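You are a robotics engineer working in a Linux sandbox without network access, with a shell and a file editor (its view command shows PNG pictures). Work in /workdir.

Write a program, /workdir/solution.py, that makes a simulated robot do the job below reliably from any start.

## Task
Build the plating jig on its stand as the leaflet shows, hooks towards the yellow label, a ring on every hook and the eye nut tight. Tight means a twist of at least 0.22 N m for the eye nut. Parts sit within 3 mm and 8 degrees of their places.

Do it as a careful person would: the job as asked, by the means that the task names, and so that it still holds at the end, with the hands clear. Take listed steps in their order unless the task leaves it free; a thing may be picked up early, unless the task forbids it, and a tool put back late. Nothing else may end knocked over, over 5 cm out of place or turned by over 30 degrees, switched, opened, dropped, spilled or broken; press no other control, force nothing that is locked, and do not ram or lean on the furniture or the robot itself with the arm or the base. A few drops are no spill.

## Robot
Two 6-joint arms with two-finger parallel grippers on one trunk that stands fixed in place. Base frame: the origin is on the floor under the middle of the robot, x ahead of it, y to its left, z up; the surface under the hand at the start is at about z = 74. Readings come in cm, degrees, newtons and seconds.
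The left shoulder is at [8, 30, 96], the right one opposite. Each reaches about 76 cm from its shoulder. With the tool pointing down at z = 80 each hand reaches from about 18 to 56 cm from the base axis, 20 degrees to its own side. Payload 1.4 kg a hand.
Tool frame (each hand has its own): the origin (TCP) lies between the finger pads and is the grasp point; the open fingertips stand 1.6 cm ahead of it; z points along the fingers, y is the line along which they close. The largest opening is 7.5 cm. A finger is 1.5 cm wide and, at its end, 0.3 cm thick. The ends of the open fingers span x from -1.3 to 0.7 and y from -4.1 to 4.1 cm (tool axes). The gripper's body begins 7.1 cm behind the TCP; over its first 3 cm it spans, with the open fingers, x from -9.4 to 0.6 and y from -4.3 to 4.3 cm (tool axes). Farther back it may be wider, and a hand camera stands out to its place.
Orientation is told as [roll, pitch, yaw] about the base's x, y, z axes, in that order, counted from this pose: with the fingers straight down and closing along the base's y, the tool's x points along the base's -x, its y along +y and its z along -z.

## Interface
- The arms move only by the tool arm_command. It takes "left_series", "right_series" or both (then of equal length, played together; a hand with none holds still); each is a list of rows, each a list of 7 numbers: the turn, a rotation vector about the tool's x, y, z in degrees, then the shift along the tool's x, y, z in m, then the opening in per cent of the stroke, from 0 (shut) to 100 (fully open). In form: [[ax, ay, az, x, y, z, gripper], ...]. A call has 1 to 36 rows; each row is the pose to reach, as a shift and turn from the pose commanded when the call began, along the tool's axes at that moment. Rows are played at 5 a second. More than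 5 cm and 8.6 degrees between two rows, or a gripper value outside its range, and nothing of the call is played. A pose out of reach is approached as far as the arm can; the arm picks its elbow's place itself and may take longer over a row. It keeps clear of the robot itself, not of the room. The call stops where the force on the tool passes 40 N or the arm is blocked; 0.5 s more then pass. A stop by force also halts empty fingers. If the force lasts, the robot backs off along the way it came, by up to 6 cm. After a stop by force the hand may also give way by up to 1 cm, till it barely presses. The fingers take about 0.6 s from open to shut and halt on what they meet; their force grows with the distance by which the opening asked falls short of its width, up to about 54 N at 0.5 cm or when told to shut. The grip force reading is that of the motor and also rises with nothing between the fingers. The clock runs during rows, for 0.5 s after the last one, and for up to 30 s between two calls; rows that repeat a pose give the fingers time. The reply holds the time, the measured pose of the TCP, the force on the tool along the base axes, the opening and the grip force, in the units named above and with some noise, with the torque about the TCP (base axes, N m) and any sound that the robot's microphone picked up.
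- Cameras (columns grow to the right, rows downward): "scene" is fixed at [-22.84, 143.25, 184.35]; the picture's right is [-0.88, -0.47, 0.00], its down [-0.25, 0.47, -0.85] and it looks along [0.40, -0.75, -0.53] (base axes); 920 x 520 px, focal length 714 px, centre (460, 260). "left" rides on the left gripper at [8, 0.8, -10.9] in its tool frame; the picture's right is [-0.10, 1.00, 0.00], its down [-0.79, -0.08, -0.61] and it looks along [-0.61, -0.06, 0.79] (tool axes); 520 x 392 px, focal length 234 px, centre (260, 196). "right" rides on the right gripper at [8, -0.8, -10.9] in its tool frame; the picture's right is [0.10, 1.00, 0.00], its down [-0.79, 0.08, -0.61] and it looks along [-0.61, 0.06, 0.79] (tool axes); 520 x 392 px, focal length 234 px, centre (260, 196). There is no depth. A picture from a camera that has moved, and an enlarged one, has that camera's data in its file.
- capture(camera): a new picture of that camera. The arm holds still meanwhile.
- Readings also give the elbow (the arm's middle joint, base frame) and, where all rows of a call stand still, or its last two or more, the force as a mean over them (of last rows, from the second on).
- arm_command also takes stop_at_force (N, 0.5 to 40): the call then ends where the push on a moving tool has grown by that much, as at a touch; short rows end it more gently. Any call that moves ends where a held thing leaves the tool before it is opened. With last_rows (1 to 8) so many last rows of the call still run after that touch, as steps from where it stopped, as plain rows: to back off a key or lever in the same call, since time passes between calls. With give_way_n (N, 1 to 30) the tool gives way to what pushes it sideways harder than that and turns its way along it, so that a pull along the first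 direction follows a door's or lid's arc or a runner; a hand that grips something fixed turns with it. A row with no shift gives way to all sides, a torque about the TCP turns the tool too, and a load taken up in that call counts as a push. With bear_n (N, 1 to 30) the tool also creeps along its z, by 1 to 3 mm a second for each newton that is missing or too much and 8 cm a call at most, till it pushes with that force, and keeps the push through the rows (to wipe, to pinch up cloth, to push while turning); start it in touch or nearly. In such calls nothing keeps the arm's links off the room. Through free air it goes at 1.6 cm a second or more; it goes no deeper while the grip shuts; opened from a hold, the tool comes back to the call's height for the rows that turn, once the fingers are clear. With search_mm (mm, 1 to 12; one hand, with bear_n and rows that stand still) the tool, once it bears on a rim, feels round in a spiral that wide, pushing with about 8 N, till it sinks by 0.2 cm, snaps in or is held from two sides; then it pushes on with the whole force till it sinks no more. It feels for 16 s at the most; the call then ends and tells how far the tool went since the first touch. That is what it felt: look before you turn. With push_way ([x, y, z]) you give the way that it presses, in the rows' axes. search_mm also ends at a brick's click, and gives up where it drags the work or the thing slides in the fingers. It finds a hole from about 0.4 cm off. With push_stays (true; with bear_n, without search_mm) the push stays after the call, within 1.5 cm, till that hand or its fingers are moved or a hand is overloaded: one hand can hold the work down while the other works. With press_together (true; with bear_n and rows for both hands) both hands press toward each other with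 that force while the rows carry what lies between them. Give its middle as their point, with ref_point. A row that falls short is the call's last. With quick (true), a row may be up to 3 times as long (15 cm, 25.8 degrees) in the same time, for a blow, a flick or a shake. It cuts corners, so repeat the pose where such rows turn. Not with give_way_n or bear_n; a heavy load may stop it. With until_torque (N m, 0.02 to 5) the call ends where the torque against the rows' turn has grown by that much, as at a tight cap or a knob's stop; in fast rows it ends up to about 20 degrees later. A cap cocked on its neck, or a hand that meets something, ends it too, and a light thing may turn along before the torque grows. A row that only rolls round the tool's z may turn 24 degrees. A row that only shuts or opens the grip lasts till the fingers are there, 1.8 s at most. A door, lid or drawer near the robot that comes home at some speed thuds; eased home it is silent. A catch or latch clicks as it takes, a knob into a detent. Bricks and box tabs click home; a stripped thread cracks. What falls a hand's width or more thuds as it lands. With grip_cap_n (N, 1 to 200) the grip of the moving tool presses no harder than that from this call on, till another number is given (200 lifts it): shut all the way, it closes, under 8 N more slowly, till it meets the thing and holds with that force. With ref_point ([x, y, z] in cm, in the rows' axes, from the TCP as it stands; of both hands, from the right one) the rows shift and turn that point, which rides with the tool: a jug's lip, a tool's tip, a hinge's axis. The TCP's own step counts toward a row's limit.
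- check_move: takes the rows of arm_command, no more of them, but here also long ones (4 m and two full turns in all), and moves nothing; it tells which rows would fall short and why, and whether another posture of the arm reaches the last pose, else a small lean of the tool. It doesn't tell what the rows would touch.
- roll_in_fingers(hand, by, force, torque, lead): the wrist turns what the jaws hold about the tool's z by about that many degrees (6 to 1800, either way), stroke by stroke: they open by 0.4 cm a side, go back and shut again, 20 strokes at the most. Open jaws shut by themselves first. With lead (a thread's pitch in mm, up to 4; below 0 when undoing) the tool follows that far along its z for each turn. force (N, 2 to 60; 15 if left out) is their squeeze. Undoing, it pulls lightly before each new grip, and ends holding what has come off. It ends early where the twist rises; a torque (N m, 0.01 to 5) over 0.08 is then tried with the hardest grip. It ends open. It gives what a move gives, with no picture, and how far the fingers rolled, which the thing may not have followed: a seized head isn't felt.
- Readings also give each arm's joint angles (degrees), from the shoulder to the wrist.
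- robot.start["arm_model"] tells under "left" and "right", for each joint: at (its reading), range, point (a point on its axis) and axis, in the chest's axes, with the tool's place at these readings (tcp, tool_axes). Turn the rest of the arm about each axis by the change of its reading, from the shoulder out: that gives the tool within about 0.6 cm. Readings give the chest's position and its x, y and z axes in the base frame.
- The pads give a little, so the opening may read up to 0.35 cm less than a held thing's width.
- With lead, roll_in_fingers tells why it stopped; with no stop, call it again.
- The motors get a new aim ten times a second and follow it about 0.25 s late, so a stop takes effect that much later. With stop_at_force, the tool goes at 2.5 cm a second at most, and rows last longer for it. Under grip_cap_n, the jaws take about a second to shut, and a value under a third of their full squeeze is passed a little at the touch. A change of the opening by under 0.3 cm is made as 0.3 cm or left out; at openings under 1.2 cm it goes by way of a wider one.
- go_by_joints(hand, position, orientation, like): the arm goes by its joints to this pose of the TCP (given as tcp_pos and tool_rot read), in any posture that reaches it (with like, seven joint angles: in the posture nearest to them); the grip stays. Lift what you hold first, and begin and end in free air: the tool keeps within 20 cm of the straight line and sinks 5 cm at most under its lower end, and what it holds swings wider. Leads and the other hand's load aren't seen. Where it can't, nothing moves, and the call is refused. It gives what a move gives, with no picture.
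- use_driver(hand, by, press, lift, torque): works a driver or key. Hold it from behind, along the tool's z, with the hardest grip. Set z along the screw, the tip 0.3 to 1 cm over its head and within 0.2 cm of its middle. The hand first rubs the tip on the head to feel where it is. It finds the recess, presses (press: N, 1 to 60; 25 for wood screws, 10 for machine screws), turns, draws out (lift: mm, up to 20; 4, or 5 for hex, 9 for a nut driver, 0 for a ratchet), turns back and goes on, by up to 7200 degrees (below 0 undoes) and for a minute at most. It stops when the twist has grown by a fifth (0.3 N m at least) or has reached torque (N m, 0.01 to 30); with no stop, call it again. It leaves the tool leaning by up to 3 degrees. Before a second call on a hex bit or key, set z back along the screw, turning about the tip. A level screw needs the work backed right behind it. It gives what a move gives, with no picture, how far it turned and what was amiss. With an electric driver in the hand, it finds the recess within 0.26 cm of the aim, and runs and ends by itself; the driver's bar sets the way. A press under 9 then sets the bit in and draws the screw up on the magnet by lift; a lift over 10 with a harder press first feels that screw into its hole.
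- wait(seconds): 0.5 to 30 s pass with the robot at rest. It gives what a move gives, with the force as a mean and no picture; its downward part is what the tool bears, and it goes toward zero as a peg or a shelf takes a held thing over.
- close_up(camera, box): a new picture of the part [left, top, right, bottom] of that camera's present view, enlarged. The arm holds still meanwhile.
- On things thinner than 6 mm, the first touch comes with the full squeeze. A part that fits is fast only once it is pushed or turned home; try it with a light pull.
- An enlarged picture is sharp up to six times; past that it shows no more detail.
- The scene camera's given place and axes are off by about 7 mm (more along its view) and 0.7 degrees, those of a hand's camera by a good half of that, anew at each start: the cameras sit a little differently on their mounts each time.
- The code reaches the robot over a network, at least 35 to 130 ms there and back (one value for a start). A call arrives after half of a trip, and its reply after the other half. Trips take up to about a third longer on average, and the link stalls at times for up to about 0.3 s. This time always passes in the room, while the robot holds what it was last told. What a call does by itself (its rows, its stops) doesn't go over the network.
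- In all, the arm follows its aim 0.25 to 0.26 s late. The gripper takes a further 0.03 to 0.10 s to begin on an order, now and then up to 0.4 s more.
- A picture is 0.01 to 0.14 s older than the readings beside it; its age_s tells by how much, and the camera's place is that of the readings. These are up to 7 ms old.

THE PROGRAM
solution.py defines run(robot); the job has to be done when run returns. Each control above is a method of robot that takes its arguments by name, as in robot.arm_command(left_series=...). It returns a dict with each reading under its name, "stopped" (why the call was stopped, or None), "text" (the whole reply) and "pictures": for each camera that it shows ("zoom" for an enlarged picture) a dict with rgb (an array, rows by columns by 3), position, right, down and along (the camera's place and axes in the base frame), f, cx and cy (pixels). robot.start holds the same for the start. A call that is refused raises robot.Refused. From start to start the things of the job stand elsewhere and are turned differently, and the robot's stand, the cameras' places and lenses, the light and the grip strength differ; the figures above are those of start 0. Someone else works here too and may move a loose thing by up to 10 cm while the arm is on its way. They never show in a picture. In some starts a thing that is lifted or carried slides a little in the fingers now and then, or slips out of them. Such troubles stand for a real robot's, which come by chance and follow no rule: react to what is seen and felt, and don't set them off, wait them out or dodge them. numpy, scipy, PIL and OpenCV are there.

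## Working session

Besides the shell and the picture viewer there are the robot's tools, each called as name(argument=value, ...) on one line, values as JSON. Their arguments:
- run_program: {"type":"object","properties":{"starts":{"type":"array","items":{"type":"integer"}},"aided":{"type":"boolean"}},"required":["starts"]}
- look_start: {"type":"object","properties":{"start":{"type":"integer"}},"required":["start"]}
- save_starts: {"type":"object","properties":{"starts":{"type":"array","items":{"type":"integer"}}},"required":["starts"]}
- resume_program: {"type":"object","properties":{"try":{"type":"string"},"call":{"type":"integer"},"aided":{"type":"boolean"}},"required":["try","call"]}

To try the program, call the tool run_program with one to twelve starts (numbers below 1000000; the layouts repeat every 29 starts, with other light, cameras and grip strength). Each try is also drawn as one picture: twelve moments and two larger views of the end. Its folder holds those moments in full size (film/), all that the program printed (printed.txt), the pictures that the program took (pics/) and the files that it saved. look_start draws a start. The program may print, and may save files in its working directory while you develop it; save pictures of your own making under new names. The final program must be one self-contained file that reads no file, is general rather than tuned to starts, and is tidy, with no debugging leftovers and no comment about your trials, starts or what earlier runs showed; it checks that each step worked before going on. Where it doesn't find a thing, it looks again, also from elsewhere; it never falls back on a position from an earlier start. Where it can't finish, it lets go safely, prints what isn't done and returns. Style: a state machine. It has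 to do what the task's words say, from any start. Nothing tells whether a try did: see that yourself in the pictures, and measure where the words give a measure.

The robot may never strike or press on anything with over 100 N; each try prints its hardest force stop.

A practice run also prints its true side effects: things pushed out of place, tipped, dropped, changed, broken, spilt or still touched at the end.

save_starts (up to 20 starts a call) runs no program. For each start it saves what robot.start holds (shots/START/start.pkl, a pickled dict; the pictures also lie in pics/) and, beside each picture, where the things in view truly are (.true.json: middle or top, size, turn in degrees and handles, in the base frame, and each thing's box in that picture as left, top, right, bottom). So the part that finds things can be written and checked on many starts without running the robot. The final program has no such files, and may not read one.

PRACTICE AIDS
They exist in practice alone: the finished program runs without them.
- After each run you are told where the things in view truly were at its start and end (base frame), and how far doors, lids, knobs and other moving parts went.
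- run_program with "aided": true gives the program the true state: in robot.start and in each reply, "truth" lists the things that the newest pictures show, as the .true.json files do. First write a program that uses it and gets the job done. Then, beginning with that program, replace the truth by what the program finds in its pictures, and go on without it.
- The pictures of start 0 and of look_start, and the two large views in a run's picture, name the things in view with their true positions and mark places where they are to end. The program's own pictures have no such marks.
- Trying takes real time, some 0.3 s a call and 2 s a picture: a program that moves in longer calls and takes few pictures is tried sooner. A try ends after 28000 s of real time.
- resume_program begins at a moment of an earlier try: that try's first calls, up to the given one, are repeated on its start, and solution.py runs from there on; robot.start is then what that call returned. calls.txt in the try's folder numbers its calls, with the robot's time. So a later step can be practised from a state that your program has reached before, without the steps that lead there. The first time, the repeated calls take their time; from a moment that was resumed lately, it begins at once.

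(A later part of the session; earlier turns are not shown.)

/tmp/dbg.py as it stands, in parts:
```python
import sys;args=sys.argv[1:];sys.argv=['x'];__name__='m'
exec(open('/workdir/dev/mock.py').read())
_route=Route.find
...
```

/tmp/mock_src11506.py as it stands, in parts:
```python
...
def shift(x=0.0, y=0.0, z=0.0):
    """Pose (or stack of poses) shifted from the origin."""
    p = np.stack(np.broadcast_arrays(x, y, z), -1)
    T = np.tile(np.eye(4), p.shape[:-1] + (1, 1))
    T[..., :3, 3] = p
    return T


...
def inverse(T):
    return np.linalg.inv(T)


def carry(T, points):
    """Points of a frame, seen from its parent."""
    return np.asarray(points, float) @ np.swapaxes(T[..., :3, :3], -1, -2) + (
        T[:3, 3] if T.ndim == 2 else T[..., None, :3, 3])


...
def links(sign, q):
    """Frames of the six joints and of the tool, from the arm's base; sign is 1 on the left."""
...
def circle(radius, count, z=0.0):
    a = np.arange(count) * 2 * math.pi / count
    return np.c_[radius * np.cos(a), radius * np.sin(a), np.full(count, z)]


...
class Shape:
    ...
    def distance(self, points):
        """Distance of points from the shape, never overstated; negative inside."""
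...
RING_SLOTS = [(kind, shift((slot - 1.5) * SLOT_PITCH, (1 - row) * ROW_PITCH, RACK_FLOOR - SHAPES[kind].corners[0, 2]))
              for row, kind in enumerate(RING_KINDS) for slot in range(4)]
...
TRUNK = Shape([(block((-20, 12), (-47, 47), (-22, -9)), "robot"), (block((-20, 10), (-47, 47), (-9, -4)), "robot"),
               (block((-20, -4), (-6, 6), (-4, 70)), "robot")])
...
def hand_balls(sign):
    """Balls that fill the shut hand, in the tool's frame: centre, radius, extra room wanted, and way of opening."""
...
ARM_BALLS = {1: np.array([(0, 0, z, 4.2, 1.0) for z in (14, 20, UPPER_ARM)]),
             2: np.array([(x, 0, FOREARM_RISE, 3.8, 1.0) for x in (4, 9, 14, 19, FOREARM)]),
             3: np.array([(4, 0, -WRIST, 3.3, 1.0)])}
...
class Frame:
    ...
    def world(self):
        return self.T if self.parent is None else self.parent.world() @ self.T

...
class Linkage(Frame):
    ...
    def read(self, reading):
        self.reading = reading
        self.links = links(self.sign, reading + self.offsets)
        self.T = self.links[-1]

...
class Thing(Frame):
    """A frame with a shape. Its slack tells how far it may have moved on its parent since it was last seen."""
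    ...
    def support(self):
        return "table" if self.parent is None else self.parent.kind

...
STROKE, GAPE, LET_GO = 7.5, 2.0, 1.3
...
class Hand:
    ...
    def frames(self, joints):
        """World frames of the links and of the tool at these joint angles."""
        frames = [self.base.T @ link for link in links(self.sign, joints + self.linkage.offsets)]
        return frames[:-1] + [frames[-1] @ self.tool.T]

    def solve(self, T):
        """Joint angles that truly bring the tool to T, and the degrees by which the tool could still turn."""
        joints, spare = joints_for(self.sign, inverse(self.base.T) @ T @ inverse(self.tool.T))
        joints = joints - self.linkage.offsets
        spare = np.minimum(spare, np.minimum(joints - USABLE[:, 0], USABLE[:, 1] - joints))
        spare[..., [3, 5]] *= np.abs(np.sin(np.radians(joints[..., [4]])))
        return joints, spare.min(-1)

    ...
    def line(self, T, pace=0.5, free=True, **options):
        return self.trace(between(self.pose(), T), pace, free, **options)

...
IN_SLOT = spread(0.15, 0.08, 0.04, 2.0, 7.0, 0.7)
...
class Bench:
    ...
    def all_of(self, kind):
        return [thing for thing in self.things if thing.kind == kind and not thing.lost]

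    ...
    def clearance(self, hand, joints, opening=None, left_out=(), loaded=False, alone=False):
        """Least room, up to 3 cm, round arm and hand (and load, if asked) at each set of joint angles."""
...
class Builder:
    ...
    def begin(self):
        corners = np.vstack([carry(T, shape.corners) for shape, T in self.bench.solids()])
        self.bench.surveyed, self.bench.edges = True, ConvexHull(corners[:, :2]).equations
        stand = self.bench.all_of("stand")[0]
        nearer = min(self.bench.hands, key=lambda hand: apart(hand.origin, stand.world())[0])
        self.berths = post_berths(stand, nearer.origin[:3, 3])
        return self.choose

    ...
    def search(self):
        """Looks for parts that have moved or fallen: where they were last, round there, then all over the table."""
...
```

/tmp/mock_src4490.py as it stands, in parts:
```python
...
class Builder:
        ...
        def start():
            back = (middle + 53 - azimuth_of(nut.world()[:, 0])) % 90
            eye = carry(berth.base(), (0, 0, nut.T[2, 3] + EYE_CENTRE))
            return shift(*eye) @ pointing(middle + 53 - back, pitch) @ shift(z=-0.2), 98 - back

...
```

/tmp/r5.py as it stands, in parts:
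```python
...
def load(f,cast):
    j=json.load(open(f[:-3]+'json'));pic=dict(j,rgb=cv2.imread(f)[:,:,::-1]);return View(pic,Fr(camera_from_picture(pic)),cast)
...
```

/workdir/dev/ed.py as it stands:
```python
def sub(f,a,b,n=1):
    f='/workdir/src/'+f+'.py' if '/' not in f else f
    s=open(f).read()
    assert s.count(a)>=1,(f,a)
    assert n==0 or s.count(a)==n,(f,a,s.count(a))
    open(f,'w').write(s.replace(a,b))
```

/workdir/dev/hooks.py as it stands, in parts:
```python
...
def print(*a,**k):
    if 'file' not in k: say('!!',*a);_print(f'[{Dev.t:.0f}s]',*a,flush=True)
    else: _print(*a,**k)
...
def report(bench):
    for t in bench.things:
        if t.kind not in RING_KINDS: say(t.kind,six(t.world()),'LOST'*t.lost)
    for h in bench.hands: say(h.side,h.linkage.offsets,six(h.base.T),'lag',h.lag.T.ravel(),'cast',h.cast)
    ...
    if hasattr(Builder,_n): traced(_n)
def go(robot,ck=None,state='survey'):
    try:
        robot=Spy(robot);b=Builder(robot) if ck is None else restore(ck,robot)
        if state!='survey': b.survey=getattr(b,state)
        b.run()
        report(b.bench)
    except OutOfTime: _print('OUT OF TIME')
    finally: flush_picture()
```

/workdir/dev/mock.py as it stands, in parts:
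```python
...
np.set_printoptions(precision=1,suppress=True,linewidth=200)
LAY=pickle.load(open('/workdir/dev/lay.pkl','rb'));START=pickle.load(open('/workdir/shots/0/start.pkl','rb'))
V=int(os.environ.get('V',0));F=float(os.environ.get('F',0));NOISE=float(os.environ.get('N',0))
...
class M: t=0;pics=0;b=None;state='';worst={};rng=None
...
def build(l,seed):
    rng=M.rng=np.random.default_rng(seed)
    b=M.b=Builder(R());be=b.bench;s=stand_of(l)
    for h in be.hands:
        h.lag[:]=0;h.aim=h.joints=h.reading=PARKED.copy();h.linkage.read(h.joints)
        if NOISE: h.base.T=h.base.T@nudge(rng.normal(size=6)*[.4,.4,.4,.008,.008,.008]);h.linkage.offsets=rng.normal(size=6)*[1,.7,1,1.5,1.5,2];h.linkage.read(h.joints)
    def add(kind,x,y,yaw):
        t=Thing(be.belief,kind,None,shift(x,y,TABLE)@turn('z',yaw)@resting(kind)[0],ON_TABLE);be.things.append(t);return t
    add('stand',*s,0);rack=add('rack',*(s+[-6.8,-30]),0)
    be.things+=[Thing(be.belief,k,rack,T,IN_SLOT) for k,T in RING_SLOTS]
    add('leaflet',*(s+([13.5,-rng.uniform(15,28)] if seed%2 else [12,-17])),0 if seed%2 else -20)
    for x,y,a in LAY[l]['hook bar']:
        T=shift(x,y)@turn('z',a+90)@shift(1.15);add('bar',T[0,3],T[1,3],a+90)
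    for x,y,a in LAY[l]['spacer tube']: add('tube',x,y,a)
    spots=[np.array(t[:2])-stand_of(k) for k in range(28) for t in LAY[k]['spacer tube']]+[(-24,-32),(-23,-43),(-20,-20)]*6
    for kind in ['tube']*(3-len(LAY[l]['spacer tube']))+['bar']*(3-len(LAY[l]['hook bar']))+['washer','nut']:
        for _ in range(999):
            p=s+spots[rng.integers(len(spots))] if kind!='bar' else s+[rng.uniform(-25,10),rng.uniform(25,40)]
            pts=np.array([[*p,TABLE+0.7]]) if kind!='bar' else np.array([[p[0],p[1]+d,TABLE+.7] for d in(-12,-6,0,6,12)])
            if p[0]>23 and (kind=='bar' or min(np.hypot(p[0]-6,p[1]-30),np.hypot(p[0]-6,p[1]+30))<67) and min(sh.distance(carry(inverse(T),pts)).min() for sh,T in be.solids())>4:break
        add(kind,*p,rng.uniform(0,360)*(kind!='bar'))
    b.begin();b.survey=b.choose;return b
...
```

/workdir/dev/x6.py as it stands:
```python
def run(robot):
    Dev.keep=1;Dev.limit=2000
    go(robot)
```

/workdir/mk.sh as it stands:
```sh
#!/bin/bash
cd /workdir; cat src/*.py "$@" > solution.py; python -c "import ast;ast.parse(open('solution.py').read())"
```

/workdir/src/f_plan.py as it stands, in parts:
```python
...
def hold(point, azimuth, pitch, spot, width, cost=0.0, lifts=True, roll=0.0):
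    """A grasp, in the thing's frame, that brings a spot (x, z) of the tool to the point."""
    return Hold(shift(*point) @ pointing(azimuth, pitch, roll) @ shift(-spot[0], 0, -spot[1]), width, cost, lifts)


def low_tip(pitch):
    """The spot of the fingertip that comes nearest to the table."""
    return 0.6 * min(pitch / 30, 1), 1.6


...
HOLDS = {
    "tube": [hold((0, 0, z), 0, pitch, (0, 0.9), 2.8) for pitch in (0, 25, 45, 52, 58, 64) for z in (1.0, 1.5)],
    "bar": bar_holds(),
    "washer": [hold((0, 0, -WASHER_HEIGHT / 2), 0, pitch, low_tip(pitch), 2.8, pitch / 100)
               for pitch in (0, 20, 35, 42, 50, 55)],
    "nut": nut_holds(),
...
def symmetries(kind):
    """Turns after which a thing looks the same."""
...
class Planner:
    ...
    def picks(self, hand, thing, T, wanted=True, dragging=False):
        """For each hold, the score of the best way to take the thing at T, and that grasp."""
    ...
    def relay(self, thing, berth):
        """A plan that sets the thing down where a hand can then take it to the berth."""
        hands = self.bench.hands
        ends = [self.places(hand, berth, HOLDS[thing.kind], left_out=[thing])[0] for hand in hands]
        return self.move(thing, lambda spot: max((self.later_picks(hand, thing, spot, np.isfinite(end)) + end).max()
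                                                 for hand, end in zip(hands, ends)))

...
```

```bash
cd /workdir; python - <<'E'
s=open('dev/hooks.py').read()
s=s.replace('''        report(b.bench)
    except OutOfTime''','''        report(b.bench)
        final_truth(robot.r,b)
    except OutOfTime''')
s=s.replace('''def go(robot,''','''def final_truth(robot,b):
    out={}
    for cam in ('scene','left','right'):
        t=robot.capture(camera=cam).get('truth')
        if not t: return
        out[cam]=t
    pickle.dump((out,[(t.kind,t.support(),t.world(),t.T,t.lost) for t in b.bench.things]),open('truth.pkl','wb'))
def go(robot,''')
open('dev/hooks.py','w').write(s)
s=open('dev/mock.py').read()
s=s.replace('''    add('stand',*s,0);rack''','''    if l in REAL and l!=28 and not os.environ.get('OLD'):
        for kind,v in REAL[l]:
            t=add(kind,v[0],v[1],v[5])
            if kind=='rack': be.things+=[Thing(be.belief,k,t,T,IN_SLOT) for k,T in RING_SLOTS]
        b.begin();b.survey=b.choose;return b
    add('stand',*s,0);rack''')
s=s.replace("LAY=pickle","REAL=pickle.load(open('/workdir/dev/real.pkl','rb'));LAY=pickle")
open('dev/mock.py','w').write(s)
E
(N=1 timeout 280 python /tmp/dbg.py 5 14 > /tmp/a.txt 2>&1 &  N=1 timeout 280 python /tmp/dbg.py 15 24 > /tmp/b.txt 2>&1; wait; cat /tmp/a.txt /tmp/b.txt | grep -v '^(')
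```

```text
--- 5 [49.5 23.5]
The jig is built.
Ltu Lba> Ltu~ Lba~ Lba Rla Lla Lla Lla Ltu Lba~ Lba Rtr Rtr Ltr Rtr Ltu Lba> Lba~ Lba Rsm Rsm Lsm Lsm Lwa Lnu <face_nut> <face_nut> <face_nut> <face_nut> | t 1200 pics 253 {'seat': (np.float64(-1.22), 'la'), 'release': (np.float64(-1.55), 'la')} {'choose': 56, 'reach': 8, 'bring': 9}
--- 14 [44.5 18.5]
Not done: 1 x nut
Ltu Ltu~ Lba Lla Rla Lla Lla Ltu Lba~ Lba Rtr Rtr =Ltr Rtr Ltr Ltu Lba~ Lba Rsm Rsm Lsm Lsm =Rsm =Lsm Lwa <rethink> <rethink> <rethink> <give_up> | t 946 pics 226 {'seat': (np.float64(-1.16), 'sm'), 'release': (np.float64(-1.16), 'sm')} {'choose': 52, 'reach': 7, 'bring': 12, 'offer': 7}
--- 15 [49.5 23.5]
The jig is built.
Ltu Lba~ Lba Lla Rla Lla Lla Ltu Lba~ Lba Rtr Rtr Ltr Ltr =Rtr Rtu~ Ltu Lba~ Lba Rsm Rsm Lsm Lsm Lwa Lnu <face_nut> <face_nut> <face_nut> <face_nut> | t 1160 pics 250 {'seat': (np.float64(-1.0), 'la'), 'release': (np.float64(-2.27), 'la')} {'choose': 48, 'reach': 7, 'bring': 8}
--- 24 [59.5  8.5]
The jig is built.
Ltu Lba> Lba> Lwa~ Lba Lla Lla Rla Rla Ltu Lba Rtr Rtr Rtr Rtr =Ltr Ltu Lba Rsm Rsm Rsm Lsm Lwa Lnu <face_nut> | t 1058 pics 231 {} {'choose': 21, 'reach': 6, 'bring': 7}
```

```bash
cd /workdir; grep '!!' runs/022_start130/log.txt | head -n 30; ls runs/022_start130/film runs | head -n 80 | tr '\n' ' '; cat > /tmp/d14.py <<'E'
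import sys;args=sys.argv[1:];sys.argv=['x'];__name__='m'
exec(open('/workdir/dev/mock.py').read())
b=build(14,14);pl=b.planner;be=b.bench
t=be.all_of('nut')[0];T=t.world()
for h in be.hands:
    for k,hd in enumerate(HOLDS['nut']):
        tools=T@symmetries('nut')@hd.pose;q,sp=h.solve(tools)
        for i in range(2):
            if sp[i]>0: print(h.side,k,hd.width,tools[i][:3,2],round(sp[i],1),q[i],be.clearance(h,q[i],hd.width+GAPE,[t],alone=True))
E
python /tmp/d14.py
```

```text
[97s c63] !! bring: the bar slipped out
[125s c81] !! bring: the bar slipped out
[481s c271] !! reach: the bar is not as it was seen
[536s c295] !! grasp: the bar is not between the fingers
[551s c303] !! grasp: the bar is not between the fingers
[565s c312] !! grasp: the bar is not between the fingers
[570s c316] !! reach: the bar is not as it was seen
[580s c323] !! grasp: the bar is not between the fingers
[591s c331] !! grasp: the bar is not between the fingers
[602s c339] !! grasp: the bar is not between the fingers
[616s c348] !! grasp: the bar is not between the fingers
[637s c359] !! Not done: 2 x bar, 1 x tube, 1 x washer, 1 x nut
runs: 002_start1 004_start9 005_start3 006_start3 007_start3 007_start32 008_start3 008_start32 009_start3 010_start24 010_start3 011_start24 012_start24 013_start24 014_start24 015_start24 016_start0 016_start13 016_start15 016_start20 016_start23 016_start24 016_start28 016_start5 017_start0 017_start13 017_start20 017_start5 018_start0 018_start15 018_start20 018_start23 019_start0 019_start13 019_start20 019_start23 019_start5 020_start100 020_start107 020_start87 020_start88 021_start118 021_start119 021_start120 021_start121 021_start122 021_start123 021_start124 021_start125 021_start126 021_start127 021_start128 021_start129 022_start130 022_start131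 022_start132 022_start133 022_start134 022_start135 022_start136 022_start137 022_start138 022_start139 022_start140 022_start141 023_start0  runs/022_start130/film: 00_0s.png 01_24s.png 02_49s.png 03_85s.png 04_110s.png 05_141s.png 06_180s.png 07_230s.png 08_300s.png 09_430s.png 10_537s.png left 0 0.7 [-0. -0. -1.] 41.1 [ 67.7  33.7 109.9  36.3  90.  -24.7] [-2.7]
left 1 0.7 [-0.  -0.2 -1. ] 47.4 [ 65.   25.5 122.6  21.2  84.5 -26.8] [-2.7]
left 2 0.7 [-0.  -0.4 -0.9] 38.1 [ 61.5  18.8 135.4   4.   77.5 -28.4] [-2.8]
left 3 0.7 [-0.  -0.6 -0.8] 24.9 [ 56.6  15.9 148.6 -18.7  67.9 -28.9] [-2.7]
left 4 0.7 [-0.  -0.7 -0.7] 18.8 [ 53.6  17.6 154.7 -33.3  62.3 -28.2] [-2.8]
left 5 0.7 [-0.  -0.8 -0.6] 14.8 [ 51.3  21.2 158.7 -45.9  57.9 -27.1] [-2.7]
left 6 0.7 [-0.  -0.8 -0.5] 13.1 [ 50.2  23.8 160.4 -53.   55.7 -26.3] [-2.7]
left 7 3.4 [ 0. -0. -1.] 43.5 [ 57.9  31.  114.7  34.3  90.   55.5] [-4.2]
left 7 3.4 [-0.  0. -1.] 5.9 [  71.8   24.3  125.9   29.8   90.  -110.6] [-4.7]
left 8 3.4 [ 0.2 -0.  -1. ] 47.0 [ 63.1  25.8 121.8  26.4 100.5  60.2] [-2.6]
left 9 3.4 [ 0.4 -0.  -0.9] 45.5 [ 69.5  22.7 128.   19.1 112.9  65.1] [-4.1]
left 10 3.4 [ 0.6 -0.  -0.8] 35.9 [ 77.4  22.7 133.   12.  128.4  70.7] [-7.7]
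left 11 3.4 [ 0.7 -0.  -0.7] 29.2 [ 81.4  24.4 134.6   9.1 136.9  73.8] [-7.]
left 12 3.4 [ 0.8 -0.  -0.6] 24.0 [ 84.3  26.5 135.1   7.4 143.2  76.4] [-7.5]
left 13 3.4 [ 0.8 -0.  -0.5] 21.4 [ 85.7  27.7 135.2   6.8 146.4  77.8] [-7.2]
left 14 2.4 [ 0.8 -0.  -0.6] 24.2 [ 84.8  30.4 135.    5.  141.4  77.7] [-6.9]
left 15 2.4 [ 0.8 -0.  -0.5] 18.9 [ 87.6  33.2 134.8   4.5 147.7  81.1] [-7.3]
left 16 2.4 [ 0.9 -0.  -0.4] 13.8 [ 90.3  36.7 133.7   5.3 153.9  85.2] [-6.6]
left 17 2.4 [-0.  -0.8 -0.6] 15.0 [ 50.9  26.8 158.5 -49.1  58.6 -28.5] [-3.1]
left 18 2.4 [-0.  -0.8 -0.5] 12.1 [ 48.4  33.2 161.4 -63.6  53.9 -27.1] [-3.7]
left 19 2.4 [-0.  -0.9 -0.4] 5.2 [ 45.9  41.9 163.1 -79.7  49.3 -24.8] [-4.6]
right 0 0.7 [ 0.  0. -1.] 37.8 [ 68.4  37.4 103.4  39.2  90.  -19.2] [-2.5]
right 1 0.7 [ 0.   0.2 -1. ] 44.8 [ 66.5  28.7 117.3  22.8  85.7 -20.7] [-2.6]
right 2 0.7 [ 0.   0.4 -0.9] 42.3 [ 63.9  21.7 131.2   4.   80.2 -21.8] [-3.1]
right 3 0.7 [ 0.   0.6 -0.8] 27.9 [ 60.2  18.2 145.6 -20.5  72.8 -21.7] [-3.1]
right 4 0.7 [ 0.   0.7 -0.7] 21.2 [ 58.   19.8 152.3 -36.1  68.4 -20.8] [-3.2]
right 5 0.7 [ 0.   0.8 -0.6] 16.9 [ 56.3  23.2 156.6 -49.4  65.1 -19.7] [-3.2]
right 6 0.7 [ 0.   0.8 -0.5] 15.1 [ 55.4  25.7 158.4 -56.6  63.4 -18.9] [-3.2]
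right 7 3.4 [ 0. -0. -1.] 41.3 [ 59.4  33.5 110.3  36.2  90.   61.8] [-4.2]
right 7 3.4 [-0.  0. -1.] 12.0 [  73.2   28.2  119.4   32.4   90.  -104.5] [-4.7]
right 8 3.4 [ 0.2 -0.  -1. ] 44.2 [ 64.7  29.2 116.2  29.9 101.   66.6] [-2.6]
right 8 3.4 [-0.2  0.  -1. ] 5.6 [  67.2   30.1  114.6   39.5   78.8 -110.8] [-3.6]
right 9 3.4 [ 0.4 -0.  -0.9] 40.9 [ 71.   26.9 121.   24.5 113.9  71.8] [-4.1]
right 10 3.4 [ 0.6 -0.  -0.8] 29.7 [ 78.4  27.6 124.3  20.5 129.4  78.1] [-7.7]
right 11 3.4 [ 0.7 -0.  -0.7] 23.2 [ 82.2  29.6 124.9  19.6 137.7  82. ] [-7.]
right 12 3.4 [ 0.8 -0.  -0.6] 18.4 [ 84.9  31.8 124.7  19.8 143.9  85.3] [-7.5]
right 13 3.4 [ 0.8 -0.  -0.5] 16.0 [ 86.1  33.1 124.4  20.2 147.   87.2] [-7.2]
right 14 2.4 [ 0.8 -0.  -0.6] 18.7 [ 85.3  35.1 124.7  17.2 141.9  86.2] [-6.9]
right 15 2.4 [ 0.8 -0.  -0.5] 13.8 [ 87.9  38.1 123.6  18.8 148.   90.5] [-7.3]
right 16 2.4 [ 0.9 -0.  -0.4] 9.0 [ 90.2  41.7 121.6  22.1 153.9  96. ] [-6.6]
right 17 2.4 [ 0.   0.8 -0.6] 17.1 [ 56.   28.5 156.4 -52.3  65.6 -20.8] [-3.5]
right 18 2.4 [ 0.   0.8 -0.5] 13.9 [ 54.1  34.8 159.6 -67.5  62.  -19.4] [-4.3]
right 19 2.4 [ 0.   0.9 -0.4] 2.2 [ 52.2  43.4 161.4 -83.9  58.6 -17.3] [-5.4]
```

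```bash
cd /workdir; cat dev/x8.py; head -c 5000 runs/023_start0/printed.txt; ls runs/022_start130 | head -n 20; ls shots | tr '\n' ' '
```

```text
def run(robot):
    bench=Bench(robot);rng=np.random.default_rng(1);out=[]
    hand=bench.hands[0]
    for h in bench.hands:
        h.line(shift(-8, 0, 14) @ h.pose(), 1.0);bench.park(h)
    now=links(1,hand.aim)[-1]
    while len(out)<260:
        R=pointing(rng.uniform(-130,70),rng.uniform(0,75),rng.choice([0,0,90,-90])+rng.uniform(-30,30))
        y,z=rng.uniform(-20,50),rng.choice([76,77,rng.uniform(78,104)])
        poses=inverse(hand.origin)@shift(np.linspace(45,10,36),y,z)@R
        q,spare=joints_for(1,poses)
        n=int(np.minimum.accumulate(spare>2).sum())
        if n<14: continue
        rows=[[*np.degrees(s[3:]).tolist(),*(s[:3]/100).tolist(),60] for s in [step_of(inverse(now)@T) for T in poses[:n]]]
        try: text=robot.check_move(left_series=rows)['text']
        except robot.Refused as r: text='REFUSED '+str(r)
        out.append((q[:n],text))
    pickle.dump(out,open('probe.pkl','wb'))
    for q,t in out[:6]: _print(t)
left hand would fall short: row 17, 18, 19, 20, 21, 22, 23, 24 (row 17: the arm would meet the robot's body; short by 1.1 cm and 0.0 degrees; no clear posture reaches the last pose from here; it does with the tool turned by [-5.0, 14.0, 2.0] degrees about the base axes)
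left hand would fall short: row 23, 24, 25, 26, 27, 28, 29, 30, 31, 32, 33, 34, 35, 36 (row 23: the arm would meet the robot's body; short by 1.3 cm and 0.0 degrees; no clear posture reaches the last pose from here)
left hand would fall short: row 25, 26, 27, 28, 29, 30, 31, 32, 33, 34, 35 (row 25: the arm would meet the robot's body; short by 1.0 cm and 0.0 degrees; no clear posture reaches the last pose from here)
every row is in reach
every row is in reach
left hand would fall short: row 29, 30, 31, 32, 33, 34, 35, 36 (row 29: the arm would meet the robot's body; short by 1.3 cm and 0.0 degrees; no clear posture reaches the last pose from here)
calls.txt
ck0028.pkl
ck0053.pkl
ck0063.pkl
ck0070.pkl
ck0081.pkl
ck0093.pkl
ck0107.pkl
ck0138.pkl
ck0162.pkl
ck0194.pkl
ck0221.pkl
ck0244.pkl
ck0269.pkl
ck0271.pkl
ck0287.pkl
ck0297.pkl
ck0305.pkl
ck0314.pkl
ck0316.pkl
0 1 10 11 12 13 14 15 16 17 18 19 2 20 21 22 23 24 25 26 27 28 29 3 30 31 4 5 58 59 6 7 8 9 
```

View /workdir/runs/022_start130/film/00_0s.png

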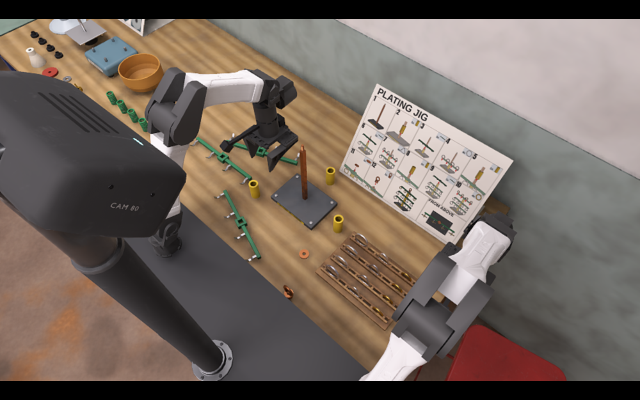

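```bash
cd /workdir; cat > /tmp/pb.py <<'E'
import sys,re;sys.argv=['x'];__name__='m'
exec(open('/workdir/dev/mock.py').read())
out=pickle.load(open('/workdir/runs/023_start0/probe.pkl','rb'))
O=shift(6,30,96);B=hand_balls(1)
rows=[]
for q,t in out:
    m=re.search(r"row (\d+): the arm would meet the robot's body; short by ([\d.]+)",t)
    k=int(m.group(1))-1 if m else len(q)-1
    fr=[O@f for f in links(1,q[k])];T=fr[-1].copy()
    if m: T=shift(float(m.group(2)))@T;fr=[shift(float(m.group(2)))@f for f in fr]
    c=carry(T,B[:,:3])+4.5/2*B[:,5:]*T[:3,1];r=B[:,3]
    low=c[:,2]-r<87
    if T[2,3]<79: rows.append((T[0,3],'BLOCK' if m else 'free ',T[1,3],T[:3,2],T[:3,0],(c[low,0]-r[low]).min(),int(np.flatnonzero(low)[(c[low,0]-r[low]).argmin()])))
for r in sorted(rows,key=lambda r:r[0])[:60]: print('%.1f'%r[0],r[1],'y %.0f'%r[2],r[3],r[4],'minx %.1f'%r[5],r[6])
E
python /tmp/pb.py; python - <<'E'
import json,glob
for s in (14,):
    for f in glob.glob(f'/workdir/shots/{s}/**/*.true.json',recursive=True):
        d=json.load(open(f));d=d if isinstance(d,list) else d.get('things',d)
        print(f,[(t['name'],t.get('centre')) for t in d if 'nut' in t['name']] if isinstance(d,list) else list(d)[:5])
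E
```

```text
12.4 BLOCK y 50 [ 0.2 -0.  -1. ] [-1.  -0.1 -0.2] minx 0.1 66
17.2 BLOCK y 47 [ 0.3 -0.2 -0.9] [-0.9 -0.3 -0.2] minx 4.1 66
17.5 BLOCK y 49 [-0.  -0.1 -1. ] [-1.   0.1  0. ] minx 7.5 66
17.6 BLOCK y -11 [ 0.  -0.4 -0.9] [-1.  -0.1  0. ] minx 7.0 66
18.3 BLOCK y 38 [ 0. -0. -1.] [-1. -0. -0.] minx 17.5 40
18.8 BLOCK y 22 [ 0.  -0.1 -1. ] [-1.  -0.2 -0. ] minx 17.3 61
18.8 BLOCK y 8 [ 0. -0. -1.] [-1.   0.2 -0. ] minx 8.5 66
18.9 BLOCK y 40 [ 0.  -0.1 -1. ] [-0.9 -0.4  0. ] minx 8.5 66
19.1 BLOCK y 44 [ 0.2  0.  -1. ] [-0.4 -0.9 -0.1] minx 11.1 66
19.2 BLOCK y 46 [-0.1 -0.2 -1. ] [-0.9  0.5  0. ] minx 11.5 66
19.7 BLOCK y -2 [ 0.1 -0.5 -0.8] [-0.9 -0.4  0.2] minx 8.8 66
20.2 BLOCK y 39 [ 0.1 -0.1 -1. ] [-0.9  0.4 -0.1] minx 9.8 66
20.3 BLOCK y 16 [ 0.3  0.6 -0.7] [-0.8  0.5  0.2] minx 8.8 66
20.7 BLOCK y 47 [ 0.5 -0.4 -0.7] [-0.7  0.3 -0.7] minx 6.9 66
20.9 BLOCK y 39 [ 0.1 -0.  -1. ] [-0.8  0.5 -0.1] minx 10.9 66
21.4 BLOCK y 23 [ 0.1  0.  -1. ] [-1.  -0.1 -0.1] minx 10.1 66
21.4 BLOCK y 1 [-0.2 -0.8 -0.6] [-0.1  0.6 -0.8] minx 18.0 41
21.6 BLOCK y 29 [ 0.2  0.3 -1. ] [-0.9  0.4 -0. ] minx 10.3 66
21.8 BLOCK y 3 [ 0.1  0.1 -1. ] [-0.7 -0.7 -0.1] minx 12.0 66
21.9 BLOCK y 37 [ 0.1 -0.  -1. ] [-0.7 -0.7 -0. ] minx 12.5 66
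22.0 BLOCK y 23 [ 0.1 -0.1 -1. ] [-0.7  0.7 -0.1] minx 12.9 66
22.0 BLOCK y -4 [-0.1 -0.5 -0.9] [-0.   0.9 -0.5] minx 17.9 41
22.2 BLOCK y 27 [ 0.2  0.  -1. ] [-1.  -0.2 -0.2] minx 9.9 66
22.4 BLOCK y 20 [ 0.  0. -1.] [-0.5  0.9  0. ] minx 17.0 66
22.4 BLOCK y 26 [-0.2 -0.7 -0.7] [-0.9  0.5 -0.2] minx 16.2 66
22.4 BLOCK y 13 [ 0.  0. -1.] [-0.5 -0.9 -0. ] minx 15.4 66
22.4 BLOCK y 5 [-0.2 -0.4 -0.9] [-0.8  0.6 -0.1] minx 16.0 66
22.5 BLOCK y 41 [ 0.  -0.5 -0.9] [-0.4  0.8 -0.4] minx 17.8 66
22.6 BLOCK y 6 [ 0.  -0.8 -0.7] [-0.3  0.6 -0.7] minx 18.0 41
22.6 BLOCK y 7 [-0.  -0.1 -1. ] [-0.1  1.  -0.1] minx 17.9 41
22.6 BLOCK y 6 [ 0.  -0.6 -0.8] [-0.3  0.8 -0.5] minx 18.0 41
22.7 BLOCK y 19 [-0.  -0.1 -1. ] [-0.1  1.  -0.1] minx 17.9 41
22.7 BLOCK y -3 [ 0.1 -0.6 -0.8] [-0.5  0.7 -0.5] minx 16.9 66
22.7 BLOCK y 13 [-0.  -0.1 -1. ] [-0.1  1.  -0.1] minx 17.9 41
22.8 BLOCK y 32 [-0.  -0.1 -1. ] [-0.   1.  -0.1] minx 18.0 41
22.9 BLOCK y 8 [ 0.1 -0.1 -1. ] [-0.4 -0.9  0.1] minx 16.0 66
22.9 BLOCK y 22 [-0.1 -0.5 -0.8] [ 0.1  0.8 -0.5] minx 17.8 35
23.0 free  y 3 [ 0. -0. -1.] [-0.4 -0.9  0. ] minx 16.3 66
23.0 BLOCK y 33 [ 0.  -0.1 -1. ] [-0.2  1.  -0.1] minx 18.0 41
23.0 BLOCK y -2 [ 0.2  0.  -1. ] [-0.6  0.8 -0.1] minx 13.9 66
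23.0 BLOCK y 14 [-0.  -0.3 -0.9] [ 0.   0.9 -0.3] minx 17.8 35
23.1 BLOCK y 21 [ 0.  -0.7 -0.7] [-0.1  0.7 -0.7] minx 17.9 41
23.1 BLOCK y 18 [-0.3 -0.6 -0.7] [ 0.3  0.7 -0.7] minx 18.0 35
23.2 BLOCK y 23 [ 0.2  0.1 -1. ] [-0.6  0.8 -0. ] minx 14.9 66
23.2 BLOCK y 2 [-0.1 -0.2 -1. ] [ 0.1  1.  -0.3] minx 17.9 35
23.3 BLOCK y 42 [ 0.3 -0.5 -0.8] [-0.6  0.6 -0.6] minx 13.9 66
23.4 BLOCK y 26 [ 0.2 -0.4 -0.9] [-0.4  0.8 -0.5] minx 16.1 66
23.4 BLOCK y 22 [ 0.1 -0.1 -1. ] [-0.1  1.  -0.1] minx 17.9 41
23.4 BLOCK y 1 [ 0.1 -0.9 -0.4] [-0.9  0.1 -0.4] minx 12.9 66
23.5 BLOCK y 26 [ 0.1  0.3 -1. ] [-0.2 -0.9 -0.3] minx 17.9 40
23.5 BLOCK y 15 [ 0.2 -0.4 -0.9] [-0.4  0.8 -0.4] minx 16.8 66
23.5 BLOCK y 23 [ 0.5  0.4 -0.8] [-0.5  0.9  0.1] minx 12.1 66
23.7 BLOCK y 10 [ 0.2 -0.6 -0.8] [-0.2  0.7 -0.7] minx 17.9 41
23.8 BLOCK y 44 [ 0.2  0.1 -1. ] [ 0.2 -1.  -0.1] minx 16.1 46
23.8 BLOCK y 22 [-0.1 -0.6 -0.8] [-1.   0.3 -0. ] minx 15.4 66
23.8 BLOCK y 42 [ 0.2  0.  -1. ] [-0.1 -1.  -0. ] minx 18.0 40
23.9 BLOCK y 27 [ 0.2 -0.3 -0.9] [-0.1  0.9 -0.3] minx 17.8 57
23.9 BLOCK y 29 [ 0.2  0.2 -1. ] [-0.2  1.   0.1] minx 17.8 57
23.9 BLOCK y 45 [ 0.2  0.  -1. ] [-0.4 -0.9 -0.1] minx 15.7 66
24.0 free  y 44 [ 0.3 -0.4 -0.9] [-0.3  0.8 -0.5] minx 16.6 66
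/workdir/shots/14/pics/000_scene.true.json []
/workdir/shots/14/pics/000_right.true.json []
/workdir/shots/14/pics/000_left.true.json []
```

```bash
cd /workdir; cat > /tmp/pf.py <<'E'
import pickle,numpy as np,cv2
s=pickle.load(open('/workdir/shots/14/start.pkl','rb'));p=s['pictures']['scene']
im=np.ascontiguousarray(p['rgb'][:,:,::-1]);K=2;im=cv2.resize(im,None,fx=K,fy=K,interpolation=cv2.INTER_CUBIC)
im=np.uint8(255*(im/255.)**0.6)
R=np.array([p['right'],p['down'],p['along']])
def pr(x):
    l=R@(np.array(x,float)-p['position']);return (int(K*(p['cx']+p['f']*l[0]/l[2])),int(K*(p['cy']+p['f']*l[1]/l[2])))
for y in (30,-30):
  for z in range(74,98,2):
    cv2.circle(im,pr((6,y,z)),2,(0,0,255),-1)
    if z%4==0: cv2.putText(im,str(z),pr((6,y,z)),0,0.45,(0,255,255),1)
for x,z,c in ((18,74,(0,255,0)),(14,86,(255,0,0)),(14,90,(255,0,255))): cv2.line(im,pr((x,-47,z)),pr((x,47,z)),c,1)
cv2.imwrite('/workdir/v/a.png',im[300:1040,100:1300]);print(p['position'])
E
python /tmp/pf.py
```

```text
[-15.9  -32.47 169.72]
```

View /workdir/v/a.png

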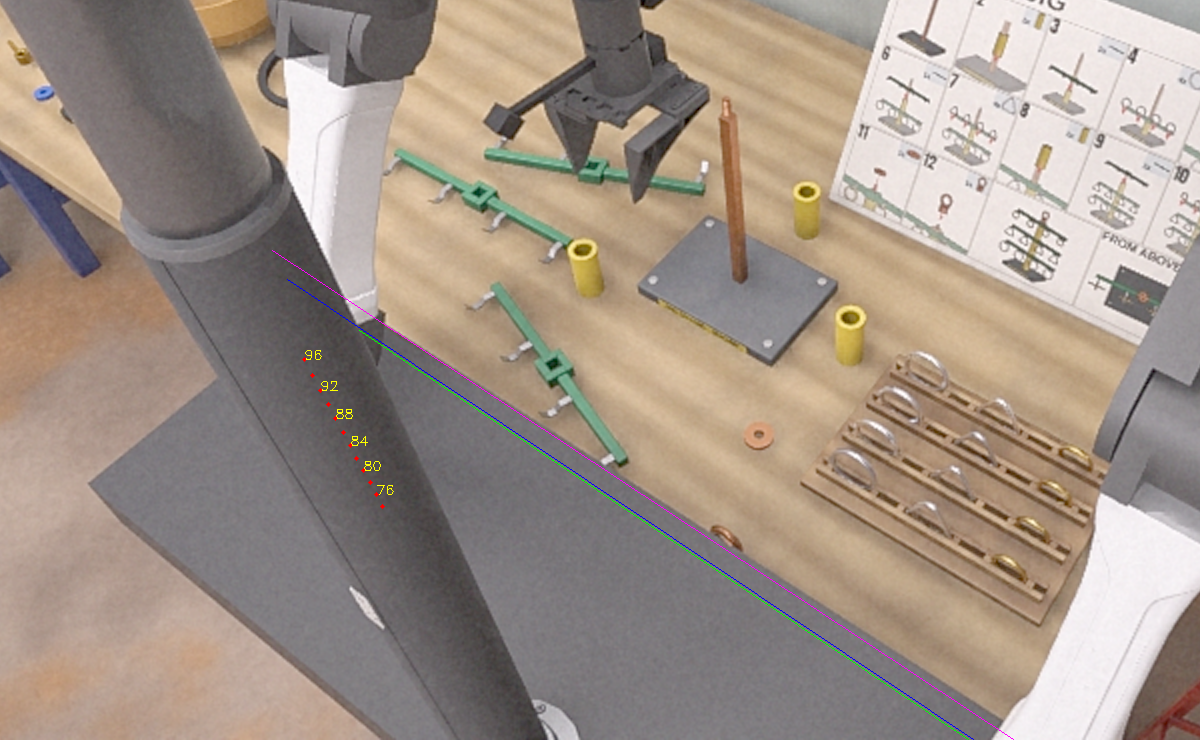

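```bash
cd /workdir; python - <<'E'
import sys;sys.path.insert(0,'/workdir/dev')
from ed import sub
sub('f_plan','''    return 0.6 * min(pitch / 30, 1), 1.6''','''    return 0.6 * np.clip(pitch / 30, -0.9, 1), 1.6''')
sub('f_plan','''             for azimuth, width, cost in ((90, 0.7, 0), (0, 3.4, 1.5)) for pitch in (0, 12, 25, 40, 48, 54, 57)]''',
'''             for azimuth, width, cost in ((90, 0.7, 0), (0, 3.4, 1.5))
             for pitch in (-45, -35, -20, 0, 12, 25, 40, 48, 54, 57)]''')
sub('f_plan','''    "tube": [hold((0, 0, z), 0, pitch, (0, 0.9), 2.8) for pitch in (0, 25, 45, 52, 58, 64) for z in (1.0, 1.5)],''',
'''    "tube": [hold((0, 0, z), 0, pitch, (0, 0.9), 2.8, pitch < 0)
             for pitch in (-35, 0, 25, 45, 52, 58, 64) for z in (1.0, 1.5)],''')
sub('f_plan','''low_tip(pitch), 2.8, pitch / 100)
               for pitch in (0, 20, 35, 42, 50, 55)],''','''low_tip(pitch), 2.8, abs(pitch) / 100)
               for pitch in (-30, 0, 20, 35, 42, 50, 55)],''')
E
cat > /tmp/d14.py <<'E'
import sys;args=sys.argv[1:];sys.argv=['x'];__name__='m'
exec(open('/workdir/dev/mock.py').read())
for seed in (14,15,16):
  b=build(14,seed);pl=b.planner;be=b.bench
  t=be.all_of('nut')[0];T=t.world()
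  print([''.join('+' if x>0 else '.' for x in pl.picks(h,t,T)[0]) for h in be.hands])
  p=pl.relay(t,b.berths[-1]);print(p and (p.hand.side,(T@p.grasp)[:3,2],p.berth.rest[:3,3]))
E
N=1 python /tmp/d14.py
```

```text
['..........................', '..........................']
None
['..........................', '..........................']
None
['..........................', '..........................']
None
```

```bash
cd /workdir; cat > /tmp/d14.py <<'E'
import sys;args=sys.argv[1:];sys.argv=['x'];__name__='m'
exec(open('/workdir/dev/mock.py').read())
b=build(14,14);pl=b.planner;be=b.bench
t=be.all_of('nut')[0];T=t.world()
def who(be,hand,q,op,out):
    fr=hand.frames(q);B=hand_balls(hand.sign)
    c=carry(fr[-1],B[:,:3])+op/2*B[:,5:]*fr[-1][:3,1]
    c=np.vstack([c]+[carry(fr[k],p[:,:3]) for k,p in ARM_BALLS.items()]);r=np.r_[B[:,3]+B[:,4],np.concatenate([p[:,3]+p[:,4] for p in ARM_BALLS.values()])]
    o=[]
    for n,s,T in [(t.kind,t.shape,t.world()) for t in be.things if t is not out]+[('trunk',TRUNK,be.chest)]:
        d=s.distance(carry(inverse(T),c))-r;o.append((round(float(d.min()),1),n,int(d.argmin()),c[d.argmin()]))
    return sorted(o,key=lambda x:x[0])[:1]
for h in be.hands:
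    for k,hd in enumerate(HOLDS['nut']):
        tools=T@symmetries('nut')@hd.pose;q,sp=h.solve(tools)
        for i in range(2):
            if sp[i]>0 and tools[i][0,2]<-0.1: print(h.side,k,hd.width,tools[i][:3,2],round(sp[i],1),q[i],who(be,h,q[i],hd.width+GAPE,t))
E
python /tmp/d14.py
```

```text
left 10 3.4 [-0.7  0.  -0.7] 10.3 [45.7 63.7 77.7 74.7 61.  33.7] [(-1.1, 'large ring', 43, array([31.6, -1.1, 77.4]))]
left 11 3.4 [-0.6  0.  -0.8] 20.6 [47.4 54.9 87.4 64.  66.1 39.3] [(-1.4, 'large ring', 42, array([31.4, -2.9, 79.4]))]
left 12 3.4 [-0.3  0.  -0.9] 35.4 [ 51.   43.3 100.3  49.9  75.1  46.8] [(-2.0, 'trunk', 66, array([15.8,  2.1, 91.9]))]
right 10 3.4 [-0.7  0.  -0.7] 11.4 [46.6 64.1 76.1 73.  57.8 39.1] [(-1.1, 'large ring', 43, array([31.6, -1.1, 77.4]))]
right 11 3.4 [-0.6  0.  -0.8] 21.3 [48.4 55.6 85.5 62.7 63.6 45.1] [(-1.4, 'large ring', 42, array([31.4, -2.9, 79.4]))]
right 12 3.4 [-0.3  0.  -0.9] 34.9 [52.3 44.7 97.5 49.7 73.8 52.9] [(-2.0, 'trunk', 66, array([15.7,  0.5, 91.9]))]
right 14 3.4 [-0.2  0.  -1. ] 5.6 [  67.2   30.1  114.6   39.5   78.8 -110.8] [(-3.6, 'trunk', 28, array([15.6, -2.7, 83.4]))]
```

```bash
cd /workdir; (N=1 timeout 280 python /tmp/dbg.py 14 26 > /tmp/a.txt 2>&1 &  N=1 timeout 280 python /tmp/dbg.py 27 28 > /tmp/b.txt 2>&1; wait; cat /tmp/a.txt /tmp/b.txt | grep -v '^('); ./mk.sh dev/hooks.py dev/x6.py
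```

```text
--- 14 [44.5 18.5]
The jig is built.
Ltu Ltu~ Lba Lla Rla Rla Lla Ltu Lba~ Lba Rtr Rtr =Ltr Rtr Ltr Ltu Lba~ Lba Rsm Rsm Lsm Lsm <put_aside> Lsm Lwa Lnu <face_nut> <face_nut> <face_nut> <face_nut> | t 1170 pics 251 {'release': (np.float64(-1.68), 'sm'), 'reach': (np.float64(-0.58), 'tu'), 'seat': (np.float64(-0.96), 'sm')} {'choose': 47, 'reach': 8, 'bring': 12, 'offer': 5, 'put_aside': 4}
--- 26 [49.5 23.5]
The jig is built.
Ltu Lba~ Lba Rla Lla Lla Lla Ltu Lba~ Lba Rtr Rtr =Ltr Rtr Ltr Ltu Lba~ Lba Rsm Rsm Lsm Lsm Lwa Lnu <face_nut> | t 1134 pics 239 {'seat': (np.float64(-0.98), 'la'), 'release': (np.float64(-0.98), 'la')} {'choose': 59, 'reach': 8, 'bring': 12}
--- 27 [54.5 18.5]
The jig is built.
Ltu Lba Lla Rla Rla Lla Ltu Lba~ Lba Rtr Rtr Rtr Rtr Ltu Lba~ Lba Rsm Rsm Lsm Rsm Lwa Lnu <face_nut> <face_nut> <face_nut> <face_nut> | t 1058 pics 237 {'seat': (np.float64(-0.02), 'tr')} {'choose': 38, 'reach': 6, 'bring': 8}
--- 28 [49.5 43.5]
The jig is built.
Ltu Lba> Lba~ Lba> Lwa~ Lba Lla Lla Lla Lla Ltu Lba~ Lba Ltr Ltr Ltr =Rtr =Ltr Ltr Ltu Lba~ Lba Rsm Lsm Lsm Lsm Lwa Lnu <face_nut> <face_nut> <face_nut> <face_nut> | t 1227 pics 246 {'seat': (np.float64(-1.65), 'la'), 'release': (np.float64(-1.71), 'la')} {'choose': 53, 'reach': 7, 'bring': 13}
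```

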